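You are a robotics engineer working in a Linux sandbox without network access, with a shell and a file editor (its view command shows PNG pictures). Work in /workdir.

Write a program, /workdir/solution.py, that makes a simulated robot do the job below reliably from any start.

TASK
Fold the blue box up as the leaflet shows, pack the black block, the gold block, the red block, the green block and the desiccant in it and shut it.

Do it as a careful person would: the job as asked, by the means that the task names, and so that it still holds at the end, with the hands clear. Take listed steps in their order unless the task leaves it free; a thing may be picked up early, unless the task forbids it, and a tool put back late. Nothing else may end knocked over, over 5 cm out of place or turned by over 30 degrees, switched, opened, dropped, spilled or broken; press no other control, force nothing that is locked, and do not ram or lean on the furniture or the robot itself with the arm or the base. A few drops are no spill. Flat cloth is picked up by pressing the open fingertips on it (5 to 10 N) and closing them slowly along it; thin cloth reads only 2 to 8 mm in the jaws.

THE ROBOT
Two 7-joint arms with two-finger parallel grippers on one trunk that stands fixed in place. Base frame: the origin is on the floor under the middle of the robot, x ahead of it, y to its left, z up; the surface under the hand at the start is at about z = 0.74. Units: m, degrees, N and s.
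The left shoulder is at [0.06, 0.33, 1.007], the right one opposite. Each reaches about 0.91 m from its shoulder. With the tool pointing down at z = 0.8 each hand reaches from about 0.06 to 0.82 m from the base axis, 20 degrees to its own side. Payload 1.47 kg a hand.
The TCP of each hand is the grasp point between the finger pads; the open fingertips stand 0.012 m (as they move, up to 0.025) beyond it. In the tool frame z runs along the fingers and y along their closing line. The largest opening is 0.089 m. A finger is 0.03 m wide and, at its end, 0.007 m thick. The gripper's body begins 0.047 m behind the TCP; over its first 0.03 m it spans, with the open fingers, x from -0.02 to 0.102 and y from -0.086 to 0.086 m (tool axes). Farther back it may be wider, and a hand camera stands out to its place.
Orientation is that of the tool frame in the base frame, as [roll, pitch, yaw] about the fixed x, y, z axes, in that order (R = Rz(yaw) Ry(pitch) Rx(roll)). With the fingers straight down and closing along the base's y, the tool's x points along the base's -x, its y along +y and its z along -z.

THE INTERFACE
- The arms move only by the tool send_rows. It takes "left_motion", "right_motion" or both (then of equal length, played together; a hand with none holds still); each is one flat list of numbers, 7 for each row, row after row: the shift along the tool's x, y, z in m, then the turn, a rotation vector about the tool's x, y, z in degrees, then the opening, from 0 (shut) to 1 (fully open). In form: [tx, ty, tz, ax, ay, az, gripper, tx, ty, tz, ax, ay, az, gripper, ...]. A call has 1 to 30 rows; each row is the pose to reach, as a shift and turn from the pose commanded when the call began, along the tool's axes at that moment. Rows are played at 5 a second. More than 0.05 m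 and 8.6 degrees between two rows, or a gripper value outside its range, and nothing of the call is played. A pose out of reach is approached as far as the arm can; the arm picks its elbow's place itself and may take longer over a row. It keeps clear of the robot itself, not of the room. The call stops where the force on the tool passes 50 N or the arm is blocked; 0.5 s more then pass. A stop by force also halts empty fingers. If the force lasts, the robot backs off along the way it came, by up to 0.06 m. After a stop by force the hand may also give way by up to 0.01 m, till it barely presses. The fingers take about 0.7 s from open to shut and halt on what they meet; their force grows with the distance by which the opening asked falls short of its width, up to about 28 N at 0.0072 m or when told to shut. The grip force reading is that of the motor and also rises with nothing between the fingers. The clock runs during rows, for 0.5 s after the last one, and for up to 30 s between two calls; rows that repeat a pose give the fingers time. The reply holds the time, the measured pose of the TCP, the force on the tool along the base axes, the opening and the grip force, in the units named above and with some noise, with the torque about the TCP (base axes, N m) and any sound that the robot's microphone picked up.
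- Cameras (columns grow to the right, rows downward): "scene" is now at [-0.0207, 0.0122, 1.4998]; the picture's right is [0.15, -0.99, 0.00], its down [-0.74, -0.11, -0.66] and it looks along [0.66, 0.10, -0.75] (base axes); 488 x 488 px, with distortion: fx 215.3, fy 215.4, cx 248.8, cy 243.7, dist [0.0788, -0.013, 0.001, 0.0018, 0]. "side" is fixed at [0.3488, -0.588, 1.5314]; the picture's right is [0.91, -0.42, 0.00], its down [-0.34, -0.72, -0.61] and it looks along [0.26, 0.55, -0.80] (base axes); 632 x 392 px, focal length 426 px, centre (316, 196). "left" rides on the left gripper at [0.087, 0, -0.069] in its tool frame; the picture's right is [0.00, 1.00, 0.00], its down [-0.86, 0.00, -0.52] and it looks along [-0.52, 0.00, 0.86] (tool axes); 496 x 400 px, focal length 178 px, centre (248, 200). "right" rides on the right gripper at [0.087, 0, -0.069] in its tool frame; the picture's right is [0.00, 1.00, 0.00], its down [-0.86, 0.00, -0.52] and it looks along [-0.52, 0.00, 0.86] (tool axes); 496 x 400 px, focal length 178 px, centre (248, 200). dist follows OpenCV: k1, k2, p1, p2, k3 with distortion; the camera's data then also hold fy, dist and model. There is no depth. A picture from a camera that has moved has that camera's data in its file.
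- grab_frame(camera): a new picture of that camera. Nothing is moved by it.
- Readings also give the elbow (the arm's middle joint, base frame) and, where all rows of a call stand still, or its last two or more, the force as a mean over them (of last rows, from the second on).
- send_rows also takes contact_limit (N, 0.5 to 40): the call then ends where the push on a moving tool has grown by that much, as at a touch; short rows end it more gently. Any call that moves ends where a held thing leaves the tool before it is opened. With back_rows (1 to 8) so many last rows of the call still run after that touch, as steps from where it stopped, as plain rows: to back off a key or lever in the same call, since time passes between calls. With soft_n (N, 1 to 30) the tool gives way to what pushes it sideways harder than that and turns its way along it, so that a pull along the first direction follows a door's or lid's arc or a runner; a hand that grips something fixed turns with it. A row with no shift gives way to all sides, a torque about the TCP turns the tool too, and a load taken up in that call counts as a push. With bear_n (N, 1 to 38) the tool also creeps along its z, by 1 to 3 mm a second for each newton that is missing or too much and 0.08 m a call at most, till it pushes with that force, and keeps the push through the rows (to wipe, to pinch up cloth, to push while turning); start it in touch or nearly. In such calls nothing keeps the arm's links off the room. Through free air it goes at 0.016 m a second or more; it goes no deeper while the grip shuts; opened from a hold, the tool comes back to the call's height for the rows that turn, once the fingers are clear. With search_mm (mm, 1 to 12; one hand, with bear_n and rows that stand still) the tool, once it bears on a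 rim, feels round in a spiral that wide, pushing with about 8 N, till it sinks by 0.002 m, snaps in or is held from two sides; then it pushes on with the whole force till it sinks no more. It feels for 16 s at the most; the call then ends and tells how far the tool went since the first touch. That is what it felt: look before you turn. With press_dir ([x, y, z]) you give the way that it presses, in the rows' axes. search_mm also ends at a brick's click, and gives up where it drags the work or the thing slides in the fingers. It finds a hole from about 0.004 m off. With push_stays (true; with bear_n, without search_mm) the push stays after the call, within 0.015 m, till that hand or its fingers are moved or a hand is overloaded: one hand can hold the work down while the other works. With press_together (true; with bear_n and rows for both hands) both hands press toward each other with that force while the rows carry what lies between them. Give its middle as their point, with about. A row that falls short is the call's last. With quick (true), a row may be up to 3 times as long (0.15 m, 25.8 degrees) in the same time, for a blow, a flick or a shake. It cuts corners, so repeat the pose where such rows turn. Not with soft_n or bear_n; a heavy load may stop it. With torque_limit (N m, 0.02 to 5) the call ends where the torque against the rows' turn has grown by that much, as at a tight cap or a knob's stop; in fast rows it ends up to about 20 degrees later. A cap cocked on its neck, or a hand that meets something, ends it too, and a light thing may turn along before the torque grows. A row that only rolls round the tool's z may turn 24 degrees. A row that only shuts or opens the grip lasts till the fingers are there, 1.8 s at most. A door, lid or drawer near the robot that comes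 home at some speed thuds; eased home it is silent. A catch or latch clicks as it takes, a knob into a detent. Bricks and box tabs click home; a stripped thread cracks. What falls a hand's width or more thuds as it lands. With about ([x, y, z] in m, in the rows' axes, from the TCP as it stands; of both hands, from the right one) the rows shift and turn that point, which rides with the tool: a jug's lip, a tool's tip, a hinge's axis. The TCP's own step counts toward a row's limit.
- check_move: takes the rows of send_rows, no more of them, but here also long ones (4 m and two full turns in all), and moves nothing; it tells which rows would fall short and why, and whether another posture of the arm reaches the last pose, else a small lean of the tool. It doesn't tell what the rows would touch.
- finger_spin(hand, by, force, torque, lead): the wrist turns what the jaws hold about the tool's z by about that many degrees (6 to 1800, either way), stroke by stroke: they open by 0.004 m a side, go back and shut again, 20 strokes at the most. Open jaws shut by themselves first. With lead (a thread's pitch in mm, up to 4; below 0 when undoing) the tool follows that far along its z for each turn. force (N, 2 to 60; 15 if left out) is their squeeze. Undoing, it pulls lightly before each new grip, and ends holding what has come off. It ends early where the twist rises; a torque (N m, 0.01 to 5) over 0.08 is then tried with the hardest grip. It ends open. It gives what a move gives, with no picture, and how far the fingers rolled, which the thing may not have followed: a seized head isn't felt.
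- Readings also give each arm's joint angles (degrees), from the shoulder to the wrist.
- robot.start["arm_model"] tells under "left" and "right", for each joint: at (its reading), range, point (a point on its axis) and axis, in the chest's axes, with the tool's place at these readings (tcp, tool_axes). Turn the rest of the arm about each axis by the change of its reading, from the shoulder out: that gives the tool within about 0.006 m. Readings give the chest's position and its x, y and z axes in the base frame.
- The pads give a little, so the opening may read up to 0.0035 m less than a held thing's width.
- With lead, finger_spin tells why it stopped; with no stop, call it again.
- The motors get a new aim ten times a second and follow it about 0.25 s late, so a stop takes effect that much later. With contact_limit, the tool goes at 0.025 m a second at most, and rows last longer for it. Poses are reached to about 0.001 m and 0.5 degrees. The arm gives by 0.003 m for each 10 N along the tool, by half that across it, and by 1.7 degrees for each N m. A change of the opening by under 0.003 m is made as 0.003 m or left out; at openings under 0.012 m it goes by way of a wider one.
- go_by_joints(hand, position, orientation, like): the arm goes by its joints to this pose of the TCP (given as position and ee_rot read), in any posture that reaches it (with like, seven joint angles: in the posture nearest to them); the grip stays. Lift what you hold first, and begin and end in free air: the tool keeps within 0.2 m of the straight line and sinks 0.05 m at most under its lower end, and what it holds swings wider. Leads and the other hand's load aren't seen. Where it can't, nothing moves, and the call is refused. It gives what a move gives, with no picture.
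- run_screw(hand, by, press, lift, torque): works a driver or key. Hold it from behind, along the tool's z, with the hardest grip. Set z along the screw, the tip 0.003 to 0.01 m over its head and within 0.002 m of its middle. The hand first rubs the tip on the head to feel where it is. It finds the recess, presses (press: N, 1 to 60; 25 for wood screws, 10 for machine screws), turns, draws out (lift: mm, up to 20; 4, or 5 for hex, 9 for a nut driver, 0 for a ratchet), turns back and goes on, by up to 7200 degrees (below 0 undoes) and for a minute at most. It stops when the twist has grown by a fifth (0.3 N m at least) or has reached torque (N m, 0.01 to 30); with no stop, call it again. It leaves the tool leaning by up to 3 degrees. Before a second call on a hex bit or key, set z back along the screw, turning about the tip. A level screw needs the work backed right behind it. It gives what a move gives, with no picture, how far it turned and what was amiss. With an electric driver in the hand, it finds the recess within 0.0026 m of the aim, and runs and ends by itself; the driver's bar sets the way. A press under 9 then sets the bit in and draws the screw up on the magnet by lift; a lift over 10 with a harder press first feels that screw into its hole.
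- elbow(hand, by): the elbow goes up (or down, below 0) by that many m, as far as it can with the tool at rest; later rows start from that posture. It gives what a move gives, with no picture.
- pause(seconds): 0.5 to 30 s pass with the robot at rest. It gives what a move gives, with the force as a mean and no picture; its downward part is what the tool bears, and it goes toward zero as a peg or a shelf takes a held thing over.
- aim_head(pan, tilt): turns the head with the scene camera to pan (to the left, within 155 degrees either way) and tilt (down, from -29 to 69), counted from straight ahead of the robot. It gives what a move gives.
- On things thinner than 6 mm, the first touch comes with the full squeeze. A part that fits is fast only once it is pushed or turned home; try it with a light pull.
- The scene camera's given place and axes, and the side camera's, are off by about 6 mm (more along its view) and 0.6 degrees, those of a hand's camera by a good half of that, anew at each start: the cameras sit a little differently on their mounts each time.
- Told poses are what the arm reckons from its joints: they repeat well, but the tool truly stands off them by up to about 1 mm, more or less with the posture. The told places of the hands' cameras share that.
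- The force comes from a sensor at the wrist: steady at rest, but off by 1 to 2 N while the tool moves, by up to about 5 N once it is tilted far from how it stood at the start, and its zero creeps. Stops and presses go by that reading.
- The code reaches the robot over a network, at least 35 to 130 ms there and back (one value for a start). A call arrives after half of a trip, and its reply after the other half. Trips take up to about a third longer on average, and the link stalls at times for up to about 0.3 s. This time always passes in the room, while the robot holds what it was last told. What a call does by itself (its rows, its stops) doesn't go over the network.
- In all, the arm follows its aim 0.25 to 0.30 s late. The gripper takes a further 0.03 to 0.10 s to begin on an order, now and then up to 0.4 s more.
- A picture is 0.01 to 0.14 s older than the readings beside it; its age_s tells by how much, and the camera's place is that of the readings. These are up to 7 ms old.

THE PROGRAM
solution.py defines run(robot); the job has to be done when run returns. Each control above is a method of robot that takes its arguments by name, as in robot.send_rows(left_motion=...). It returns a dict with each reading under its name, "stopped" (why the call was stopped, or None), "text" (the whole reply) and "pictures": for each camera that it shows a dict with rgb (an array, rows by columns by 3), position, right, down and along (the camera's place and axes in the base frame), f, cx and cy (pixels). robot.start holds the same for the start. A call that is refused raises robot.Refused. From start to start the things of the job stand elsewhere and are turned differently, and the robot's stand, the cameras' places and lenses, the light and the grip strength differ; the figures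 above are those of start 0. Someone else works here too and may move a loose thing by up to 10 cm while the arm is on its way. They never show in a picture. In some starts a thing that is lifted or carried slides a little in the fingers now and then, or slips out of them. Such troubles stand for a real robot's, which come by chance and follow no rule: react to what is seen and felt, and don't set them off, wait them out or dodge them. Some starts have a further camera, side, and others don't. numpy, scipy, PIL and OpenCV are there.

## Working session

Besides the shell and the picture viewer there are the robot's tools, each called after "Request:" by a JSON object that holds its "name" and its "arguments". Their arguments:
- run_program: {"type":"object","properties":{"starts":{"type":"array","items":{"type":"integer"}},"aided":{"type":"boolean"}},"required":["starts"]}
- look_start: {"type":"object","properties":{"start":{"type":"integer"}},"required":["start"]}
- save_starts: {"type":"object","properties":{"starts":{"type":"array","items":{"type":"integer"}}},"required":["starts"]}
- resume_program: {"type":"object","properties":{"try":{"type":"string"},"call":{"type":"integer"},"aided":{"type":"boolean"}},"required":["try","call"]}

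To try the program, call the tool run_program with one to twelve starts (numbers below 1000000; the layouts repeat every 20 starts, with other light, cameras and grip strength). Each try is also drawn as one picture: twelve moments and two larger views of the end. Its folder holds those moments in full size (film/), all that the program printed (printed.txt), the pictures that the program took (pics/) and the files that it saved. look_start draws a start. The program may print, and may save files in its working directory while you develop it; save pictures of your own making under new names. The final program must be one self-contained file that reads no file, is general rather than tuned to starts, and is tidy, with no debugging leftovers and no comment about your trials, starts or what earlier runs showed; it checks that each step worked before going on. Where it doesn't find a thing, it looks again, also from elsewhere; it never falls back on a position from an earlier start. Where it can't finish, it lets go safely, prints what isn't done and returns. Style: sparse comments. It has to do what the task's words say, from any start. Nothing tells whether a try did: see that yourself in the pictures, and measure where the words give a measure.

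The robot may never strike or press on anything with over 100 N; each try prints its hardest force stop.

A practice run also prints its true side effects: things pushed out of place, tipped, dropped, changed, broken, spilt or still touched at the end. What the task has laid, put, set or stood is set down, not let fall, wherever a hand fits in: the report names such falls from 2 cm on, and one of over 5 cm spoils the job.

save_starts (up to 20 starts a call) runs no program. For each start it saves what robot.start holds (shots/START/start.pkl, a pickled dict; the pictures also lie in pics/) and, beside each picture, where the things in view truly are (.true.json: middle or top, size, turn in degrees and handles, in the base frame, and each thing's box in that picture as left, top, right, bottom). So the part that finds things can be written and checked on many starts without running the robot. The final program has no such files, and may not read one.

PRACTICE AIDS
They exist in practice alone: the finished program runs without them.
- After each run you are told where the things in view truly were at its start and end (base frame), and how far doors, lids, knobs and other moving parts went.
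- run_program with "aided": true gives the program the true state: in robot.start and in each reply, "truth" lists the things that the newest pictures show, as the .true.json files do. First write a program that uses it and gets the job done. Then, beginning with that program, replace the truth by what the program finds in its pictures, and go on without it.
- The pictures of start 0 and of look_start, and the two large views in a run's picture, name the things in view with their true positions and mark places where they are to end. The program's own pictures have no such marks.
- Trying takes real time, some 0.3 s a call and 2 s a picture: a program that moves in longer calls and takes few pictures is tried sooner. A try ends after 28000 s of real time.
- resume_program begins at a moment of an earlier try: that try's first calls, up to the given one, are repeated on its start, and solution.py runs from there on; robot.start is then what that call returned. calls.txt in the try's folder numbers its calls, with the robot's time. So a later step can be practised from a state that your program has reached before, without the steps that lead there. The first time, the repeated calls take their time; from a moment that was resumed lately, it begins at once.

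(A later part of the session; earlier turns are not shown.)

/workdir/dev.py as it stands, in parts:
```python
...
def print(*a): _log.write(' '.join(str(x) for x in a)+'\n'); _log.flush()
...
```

View /workdir/runs/055_start0/film.png

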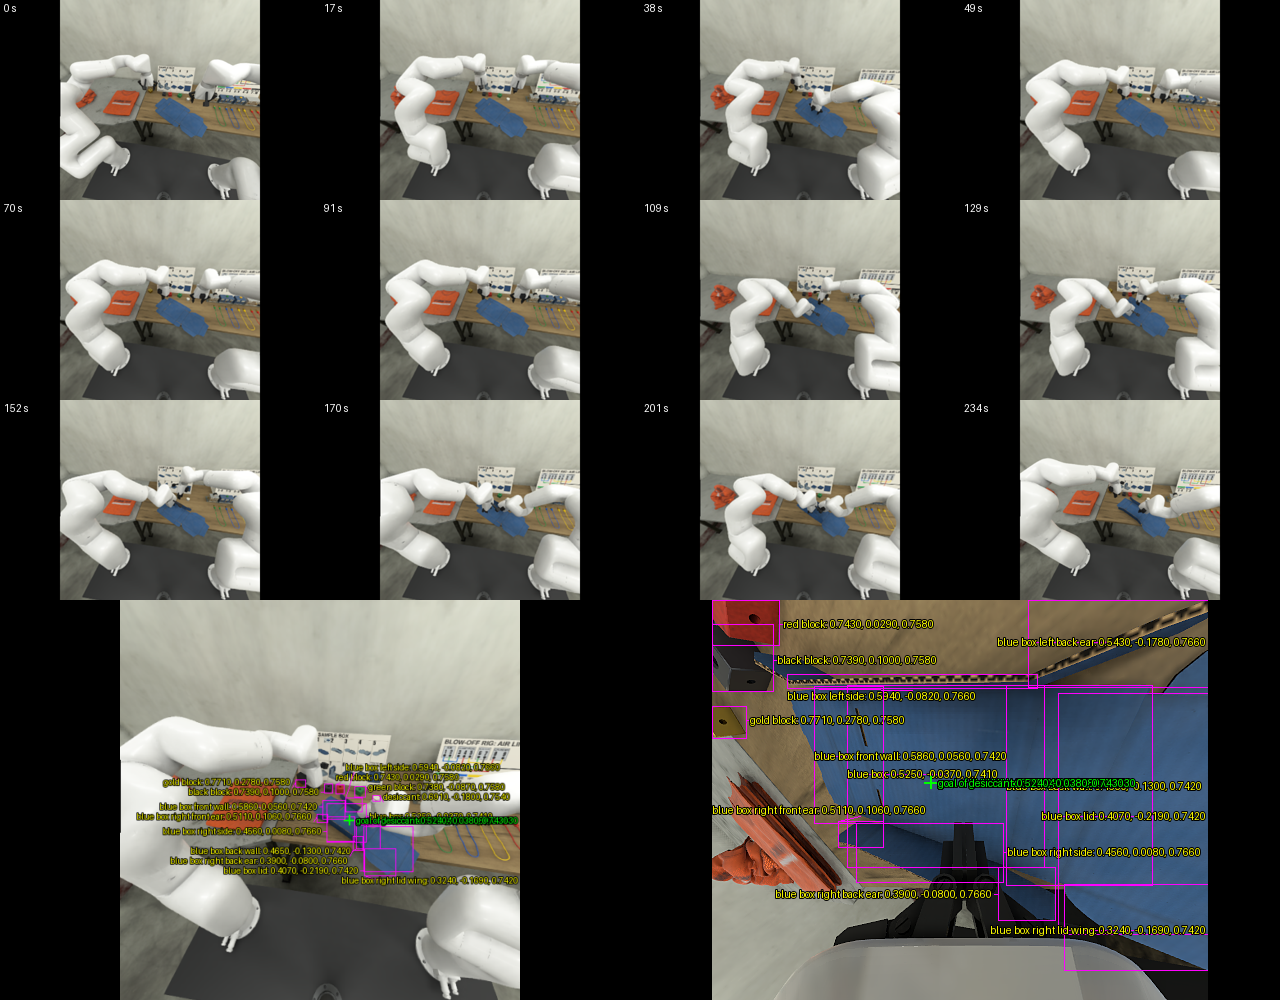

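```bash
cd /workdir && cat > rd.py <<'E'
import pickle,sys,glob,numpy as np
def load(d):
    d=sorted(glob.glob('runs/%s*'%d))[-1]
    f=open(d+'/rec.pkl','rb'); out=[]
    while True:
        try: out.append(pickle.load(f))
        except EOFError: return out
if __name__=='__main__':
    R=load(sys.argv[1]); a,b=float(sys.argv[2]),float(sys.argv[3]); hs=sys.argv[4:] or ['left','right']
    for i,r in enumerate(R):
        if a<=r['time']<=b:
            if r['call']=='grab_frame': print(i+1,'grab',list(r['pictures'])); continue
            print(i+1,r['time'],r['call'],*['%s p%s r%s F%s M%s w%.1f'%(h[0],np.round(1000*np.array(r[h+'_position'])),np.round(r[h+'_ee_rot']),r[h+'_ft_force'],r[h+'_moment'],1000*r[h+'_width']) for h in hs], r['stopped'] or '')
E
python3 rd.py 055 31 50 right
```

```text
18 31.8 send_rows r p[504. -43. 889.] r[-180.   -0.  -33.] F[0.0, 0.1, -0.3] M[-0.02, 0.0, 0.0] w61.9 
19 grab ['left']
20 grab ['right']
21 34.1 send_rows r p[505. -44. 772.] r[180.  -0. -33.] F[0.0, 0.1, 0.1] M[-0.02, 0.01, 0.01] w61.9 
22 35.5 send_rows r p[506. -42. 763.] r[180.  -0. -33.] F[-0.9, -0.5, 2.8] M[0.02, 0.01, 0.02] w62.3 
23 36.5 send_rows r p[506. -42. 763.] r[-180.   -0.  -33.] F[-0.7, 0.4, 5.1] M[-0.03, 0.0, 0.01] w62.3 
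24 37.5 send_rows r p[506. -42. 763.] r[-180.   -0.  -33.] F[-0.5, -1.3, 9.6] M[-0.13, 0.11, 0.02] w63.3 
25 38.5 send_rows r p[505. -43. 763.] r[-180.   -0.  -33.] F[-1.0, -0.1, 11.2] M[-0.05, 0.06, 0.01] w63.7 
26 42.4 send_rows r p[523. -67. 763.] r[-179.   -0.    0.] F[-1.8, 2.8, 10.0] M[0.26, 0.08, -0.04] w63.3 
27 43.6 send_rows r p[524. -66. 765.] r[-180.   -0.    0.] F[0.1, 0.4, 0.1] M[-0.06, 0.01, 0.0] w61.9 stopped in row 3 (right hand): the held thing left the tool; the commanded pose is now the measured one
28 44.4 send_rows r p[523. -66. 765.] r[180.  -0.   0.] F[-0.1, 0.2, -0.1] M[-0.03, -0.02, 0.0] w61.9 
29 45.8 send_rows r p[523. -66. 855.] r[-180.   -0.    0.] F[0.0, 0.3, 0.1] M[-0.04, -0.01, 0.01] w61.9 
30 46.6 send_rows r p[523. -67. 890.] r[180.  -0.   0.] F[-0.1, -0.2, -0.3] M[0.02, -0.01, 0.01] w61.9 
31 49.2 send_rows r p[ 522. -218.  930.] r[180.  -0.   0.] F[0.0, 0.1, 0.0] M[-0.01, 0.0, 0.0] w61.9 
32 grab ['left']
33 grab ['right']
```

```bash
cd /workdir; grep -l "second" runs/*/log.txt; for f in $(grep -l "second" runs/*/log.txt | tail -2); do echo $f; cut -c1-200 $f | head -50; done
```

```text
runs/047_start12/log.txt
runs/047_start12/log.txt
277.6 start    l[-0.7 79 79] F[-0.2 0.1 0.2] r[-2.9 -29 114] F[-0.3 0.2 0.2] FW=89 Fbe=93 Ffe=90 Fs=90 IW=85 Nbe=92 Ns=90 WT=94 | [0.0 0.0 1.0] 0  
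  floor -0.3 [261 0.5] [0.1 2.1]
  edge [251 0.3] [4.9 2.4]
  lift 0:5,-2.4 10:5,-0.0 20:5,0.5 30:3,0.4 40:-0,-0.0
309.1 first [0.3 -251 159] [0.0 -0.1 0.0] w44.7 0 - - - -
311.3 back [0.2 -308 47] [0.1 0.1 0.3] w44.7 - - 1 - -
318.5 second [-0.7 -210 206] [-0.1 -0.8 -0.2] w88.8 - - 2 - -
320.5 grip [0.1 -237 175] [-0.9 -2.5 2.0] w2.7 - - -5 - -
324.3 up [-0.1 -54 228] [1.5 -0.5 1.6] w3.3 68 - -6 - -
331.0 down [-0.0 -215 193] [-1.5 -2.6 4.1] w3.3 - - -5 - -
332.4 f20 [0.3 -214 192] [-0.9 -2.1 3.7] w3.3 - - 13
333.8 f40 [0.7 -208 192] [1.0 -1.3 3.3] w3.3 - - 34
335.2 f60 [0.3 -201 190] [1.6 -1.1 2.4] w3.3 - - 56
340.6 back [0.4 -210 192] [-0.7 -2.7 3.8] w3.3 - - 26
343.1 open [0.1 -210 192] [-0.1 -0.1 0.1] w53.1 - - 27
344.9 free [0.3 -214 253] [-0.2 -0.2 0.3] w52.8 28 - -
344.9 mid      l[-9.7 0.4 4.1] F[-0.7 1.5 25] r[0.3 -214 253] F[-0.2 -0.2 0.3] w53 BW=28 FW=89 Fbe=92 Ffe=90 Fs=90 IW=85 Nbe=92 Ns=90 WT=94 | [0.0 0.0 1.0] 0  
351.8 grip [109 -203 122] [-0.4 -2.6 0.2] w3.3 - - - - 0
354.0 t40 [102 -188 135] [1.3 -2.7 0.1] w3.3 - - 27 - 39
356.2 t80 [83 -180 142] [1.2 -2.3 0.3] w3.3 - - 17 - 79
362.1 back [102 -187 135] [0.4 -2.4 1.1] w3.3 - - 22 - 40
363.9 open [102 -187 135] [0.5 -0.1 0.1] w36.0 - - - - 40
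365.5 free [101 -282 241] [0.1 -0.1 0.2] w36.0 29 - - - -
372.4 grip [-108 -203 122] [-2.3 -3.4 1.3] w3.3 - - - 0 -
374.6 t40 [-101 -188 135] [-3.0 -3.1 1.0] w3.3 - - 22 40 -
376.9 t80 [-82 -180 143] [-1.4 -2.3 0.0] w3.3 - - 6 80 -
382.6 back [-100 -188 136] [-1.8 -2.6 0.9] w3.3 - - 16 40 -
384.5 open [-100 -187 136] [-0.5 -0.1 -0.3] w36.0 - - - 40 -
386.1 free [-101 -282 241] [-0.4 0.3 -0.4] w36.0 29 - - - -
389.1 end      l[-9.5 0.5 86] F[0.0 -0.5 -0.4] r[-101 -282 240] F[-0.5 0.4 -0.2] w36 FW=89 Fbe=92 Ffe=90 Fs=90 IW=85 Nbe=92 Ns=90 WT=94 flap=16 | [0.0 0.0 1.0] 0  
```

```bash
cd /workdir && for f in $(grep -l " t80" runs/*/log.txt | tail -1) $(grep -l "k0.50" runs/*/log.txt | tail -1) runs/053_start12/log.txt; do echo $f; cut -c1-220 $f | head -48; done
```

```text
runs/048_start12/log.txt
318.5 start    l[-9.4 0.6 4.4] F[-0.6 2.3 25] r[-0.9 -210 207] F[-0.1 -0.8 -0.4] w89 FW=89 Fbe=92 Ffe=90 Fs=90 IW=85 Nbe=92 Ns=90 WT=94 flap=2 | [0.0 0.0 1.0] 0  
320.5 grip [0.8 -232 187] [-0.3 -1.7 1.0] w3.3 - - -5 - -
323.5 up [1.0 -46 235] [-2.6 -0.9 1.4] w3.3 76 - -5 - -
323.5 up       l[-9.2 0.5 4.4] F[-0.2 1.8 25] r[1.0 -46 235] F[-2.6 -0.9 1.4] w3 BW=76 FW=89 Ffe=90 Fs=90 IW=85 Nbe=92 Ns=90 WT=94 flap=-5 | [0.0 0.0 1.0] 0  
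330.6 down [1.8 -234 189] [0.1 -2.9 3.6] w3.3 - - -4 - -
333.8 free     l[-9.1 0.3 4.4] F[0.0 1.8 25] r[0.8 -279 231] F[-0.4 -0.1 -0.3] w62 FW=89 Fbe=92 Ffe=90 Fs=90 IW=85 Nbe=92 Ns=90 WT=94 | [1.0 0.1 1.0] 0  
341.4 grip [108 -204 122] [0.6 -2.2 0.6] w2.7 - - - - -0
343.6 t40 [101 -188 135] [1.3 -2.8 1.2] w3.3 - - -0 - 39
345.8 t80 [83 -180 143] [2.3 -2.1 0.4] w3.3 - - -0 - 79
351.6 back [101 -188 135] [0.2 -2.2 1.1] w3.3 - - -0 - 40
353.4 open [101 -187 135] [0.2 0.0 0.2] w36.0 - - - - 40
355.8 free [102 -282 240] [0.0 0.0 0.4] w36.0 33 - - - -
363.6 grip [-108 -203 122] [-2.0 -3.3 2.1] w2.7 - - - 0 -
365.9 t40 [-101 -187 136] [-0.8 -2.1 0.4] w3.3 - - -0 40 -
368.1 t80 [-82 -179 143] [0.1 -2.4 0.3] w3.3 - - -0 79 -
373.9 back [-101 -187 135] [-0.8 -2.2 0.7] w3.3 - - -0 40 -
375.7 open [-101 -186 136] [-0.5 -0.2 0.0] w36.0 - - - 40 -
378.1 free [-101 -280 241] [-0.5 -0.0 0.2] w36.0 33 - - - -
384.1 grip [-0.2 -247 179] [-1.3 -1.8 2.1] w2.7 - - -2
385.9 k0.25 [0.2 -272 150] [-0.3 -0.0 1.3] w3.3 - - 17
387.8 k0.50 [-0.0 -291 113] [-0.2 -1.2 1.4] w3.3 - - 40
390.4 k0.75 [0.3 -299 73] [2.6 -0.1 0.5] w3.3 - - 64
392.2 k1.00 [-0.4 -300 30] [-0.2 -0.3 5.2] w3.3 - -0 88
392.2 85 [-0.4 -300 30] [-0.2 -0.3 5.2] w3.3 - -0 88
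395.0 over [-0.8 -257 10.5] [-0.3 -0.7 3.3] w31.2 - -0 171
396.0 more [-0.8 -257 9.7] [-2.4 -2.6 8.4] w31.5 - -0 172
402.6 back [-1.5 -293 28] [0.2 0.2 0.0] w31.2 - 3 101
404.0 free     l[-8.9 0.2 4.5] F[-0.9 0.6 25] r[-1.0 -292 118] F[0.2 -0.1 0.0] w31 FW=89 Fbe=92 Ffe=90 Fs=90 IW=85 Nbe=92 Ns=90 WT=94 flap=101 | [1.0 0.1 1.0] 0  
406.2 end      l[-15.8 -0.6 70] F[-0.4 -0.6 -0.5] r[-1.0 -292 118] F[0.3 0.1 -0.2] w31 FW=89 Fbe=92 Ffe=90 Fs=90 IW=85 Nbe=92 Ns=90 WT=94 flap=101 | [-1.0 -0.1 1.0] 0  
runs/048_start12/log.txt
318.5 start    l[-9.4 0.6 4.4] F[-0.6 2.3 25] r[-0.9 -210 207] F[-0.1 -0.8 -0.4] w89 FW=89 Fbe=92 Ffe=90 Fs=90 IW=85 Nbe=92 Ns=90 WT=94 flap=2 | [0.0 0.0 1.0] 0  
320.5 grip [0.8 -232 187] [-0.3 -1.7 1.0] w3.3 - - -5 - -
323.5 up [1.0 -46 235] [-2.6 -0.9 1.4] w3.3 76 - -5 - -
323.5 up       l[-9.2 0.5 4.4] F[-0.2 1.8 25] r[1.0 -46 235] F[-2.6 -0.9 1.4] w3 BW=76 FW=89 Ffe=90 Fs=90 IW=85 Nbe=92 Ns=90 WT=94 flap=-5 | [0.0 0.0 1.0] 0  
330.6 down [1.8 -234 189] [0.1 -2.9 3.6] w3.3 - - -4 - -
333.8 free     l[-9.1 0.3 4.4] F[0.0 1.8 25] r[0.8 -279 231] F[-0.4 -0.1 -0.3] w62 FW=89 Fbe=92 Ffe=90 Fs=90 IW=85 Nbe=92 Ns=90 WT=94 | [1.0 0.1 1.0] 0  
341.4 grip [108 -204 122] [0.6 -2.2 0.6] w2.7 - - - - -0
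343.6 t40 [101 -188 135] [1.3 -2.8 1.2] w3.3 - - -0 - 39
345.8 t80 [83 -180 143] [2.3 -2.1 0.4] w3.3 - - -0 - 79
351.6 back [101 -188 135] [0.2 -2.2 1.1] w3.3 - - -0 - 40
353.4 open [101 -187 135] [0.2 0.0 0.2] w36.0 - - - - 40
355.8 free [102 -282 240] [0.0 0.0 0.4] w36.0 33 - - - -
363.6 grip [-108 -203 122] [-2.0 -3.3 2.1] w2.7 - - - 0 -
365.9 t40 [-101 -187 136] [-0.8 -2.1 0.4] w3.3 - - -0 40 -
368.1 t80 [-82 -179 143] [0.1 -2.4 0.3] w3.3 - - -0 79 -
373.9 back [-101 -187 135] [-0.8 -2.2 0.7] w3.3 - - -0 40 -
375.7 open [-101 -186 136] [-0.5 -0.2 0.0] w36.0 - - - 40 -
378.1 free [-101 -280 241] [-0.5 -0.0 0.2] w36.0 33 - - - -
384.1 grip [-0.2 -247 179] [-1.3 -1.8 2.1] w2.7 - - -2
385.9 k0.25 [0.2 -272 150] [-0.3 -0.0 1.3] w3.3 - - 17
387.8 k0.50 [-0.0 -291 113] [-0.2 -1.2 1.4] w3.3 - - 40
390.4 k0.75 [0.3 -299 73] [2.6 -0.1 0.5] w3.3 - - 64
392.2 k1.00 [-0.4 -300 30] [-0.2 -0.3 5.2] w3.3 - -0 88
392.2 85 [-0.4 -300 30] [-0.2 -0.3 5.2] w3.3 - -0 88
395.0 over [-0.8 -257 10.5] [-0.3 -0.7 3.3] w31.2 - -0 171
396.0 more [-0.8 -257 9.7] [-2.4 -2.6 8.4] w31.5 - -0 172
402.6 back [-1.5 -293 28] [0.2 0.2 0.0] w31.2 - 3 101
404.0 free     l[-8.9 0.2 4.5] F[-0.9 0.6 25] r[-1.0 -292 118] F[0.2 -0.1 0.0] w31 FW=89 Fbe=92 Ffe=90 Fs=90 IW=85 Nbe=92 Ns=90 WT=94 flap=101 | [1.0 0.1 1.0] 0  
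406.2 end      l[-15.8 -0.6 70] F[-0.4 -0.6 -0.5] r[-1.0 -292 118] F[0.3 0.1 -0.2] w31 FW=89 Fbe=92 Ffe=90 Fs=90 IW=85 Nbe=92 Ns=90 WT=94 flap=101 | [-1.0 -0.1 1.0] 0  
runs/053_start12/log.txt
524.1 start    l[130 100 200] F[-0.3 0.1 -0.2] r[-0.4 -263 172] F[0.0 0.0 0.3] w53 BW=8 FW=89 Fs=90 Fw=40 IW=85 Nbe=92 Nw=40 WT=94 flap=98 lid=7 | [0.0 0.0 1.0] 0  
[-40.6, 63.5, 95.3, 99.0, 116.9, -90.7, 134.6]
541.5 beside   l[-132 -227 44] F[0.1 0.0 0.2] r[132 -225 44] F[0.3 0.2 0.3] BW=8 Fbe=92 Fw=40 Nbe=92 Nw=40 flap=98 lid=7 | [0.0 0.0 1.0] 0  
544.7 squeeze  l[-93 -224 58] F[-5.2 0.9 0.9] r[93 -221 58] F[5.4 -0.5 0.2] BW=8 Fbe=92 Fw=92 Nbe=92 Ns=90 Nw=84 flap=98 lid=7 | [0.0 0.0 1.0] 0  
546.7 a40      l[-93 -187 108] F[-3.8 -0.6 -1.1] r[92 -185 110] F[4.7 0.5 0.2] BW=31 Fbe=92 Fs=90 Fw=94 Nbe=92 Ns=90 Nw=85 flap=98 lid=9 | [-0.1 1.0 1.0] 0  
549.9 a70      l[-93 -120 144] F[-3.2 -0.5 -1.2] r[92 -117 146] F[4.1 0.1 -0.3] BW=56 Fbe=92 Fs=90 Fw=93 Nbe=92 Ns=90 Nw=88 flap=98 lid=14 | [-0.1 1.0 1.0] 0  
553.1 a100     l[-93 -42 142] F[-3.3 -0.5 -1.0] r[92 -40 143] F[4.2 -0.5 0.1] BW=83 Fbe=92 Fs=90 Fw=91 Nbe=92 Ns=90 Nw=89 flap=98 lid=18 | [-0.1 1.0 1.0] 0  
555.1 a120     l[-93 -10.7 124] F[-3.2 -1.0 0.1] r[93 -8.6 125] F[3.5 -0.5 0.5] Fbe=92 Fs=90 Fw=90 Nbe=92 Ns=90 Nw=89 WT=94 flap=98 lid=27 | [-0.1 1.0 1.0] 0  
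557.1 a135     l[-92 7.3 103] F[-3.0 -1.2 -0.4] r[93 9.0 104] F[3.4 -1.0 0.9] Fbe=92 Fs=90 Fw=90 Nbe=92 Ns=90 Nw=90 WT=94 flap=98 lid=41 | [-0.1 1.0 1.0] 0  
559.0 a145     l[-92 17.3 87] F[-3.1 -1.2 -0.3] r[93 18.7 88] F[3.6 -0.9 1.0] Fbe=92 Fs=90 Fw=89 Nbe=92 Ns=90 Nw=90 WT=94 flap=98 lid=50 | [-0.1 1.0 1.0] 0  
561.0 a156     l[-92 24 67] F[-3.4 -1.3 0.2] r[93 26 68] F[3.0 -0.8 1.3] Fbe=92 Fs=90 Fw=89 IW=85 Ns=90 Nw=91 WT=94 flap=98 lid=61 | [-0.1 1.0 1.0] 0  
562.6 open     l[-117 25 67] F[0.1 -0.3 0.3] r[116 27 67] F[0.4 -0.1 0.4] Fbe=92 Fs=90 Fw=88 Nbe=92 Ns=90 Nw=88 WT=94 flap=98 lid=61 | [-0.1 1.0 1.0] 0  
564.2 clear    l[-117 25 197] F[-0.7 -0.1 0.3] r[116 27 197] F[0.5 0.3 -0.2] Fbe=92 Fs=90 Fw=88 Nbe=92 Ns=90 Nw=88 WT=94 flap=98 lid=61 | [-0.1 1.0 1.0] 0  
567.6 above    l[-132 180 199] F[0.0 -0.2 0.2] r[0.4 41 169] F[0.0 0.0 0.0] FW=89 Fs=90 Fw=88 IW=85 Ns=90 Nw=88 WT=94 flap=98 lid=61 | [-0.1 1.0 1.0] 0  
570.1 z120 [0.5 50 121] [0.4 0.5 1.7] w0.0 - 63 98 88 88
571.5 z100 [0.2 49 100] [0.6 0.2 0.0] w0.0 - 70 98 88 88
572.9 z80 [0.3 49 80] [0.5 -0.1 0.6] w0.0 - 78 98 88 88
574.1 z65 [-0.4 49 65] [0.4 0.6 1.0] w0.0 - 85 98 88 88
575.3 z55 [0.5 49 56] [0.2 0.8 2.2] w0.0 - 89 98 88 88
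576.4 z51 [0.5 49 51] [0.3 0.3 1.2] w0.0 - 92 98 88 88
577.4 z47 [0.6 49 51] [-1.5 -1.3 5.8] w0.0 - 92 98 88 88
583.0 held     l[-132 180 199] F[-0.1 -0.2 0.1] r[0.7 50 51] F[-1.3 -1.4 5.7] FW=89 Fs=90 Fw=88 IW=85 Ns=90 Nw=88 WT=94 flap=99 lid=92 | [-0.1 1.0 1.0] 0  
584.3 free     l[-132 180 199] F[0.1 -0.2 0.1] r[0.0 49 137] F[0.6 -0.3 -0.6] FW=89 Fs=90 Fw=88 IW=85 Ns=90 Nw=88 WT=94 flap=99 lid=92 | [-0.1 1.0 1.0] 0  
595.1 later    l[-132 180 199] F[0.0 -0.5 0.1] r[-0.2 50 137] F[0.2 0.0 -0.4] FW=89 Fs=90 Fw=88 IW=85 Ns=90 Nw=88 WT=94 flap=99 lid=92 | [-0.1 1.0 1.0] 0  
```

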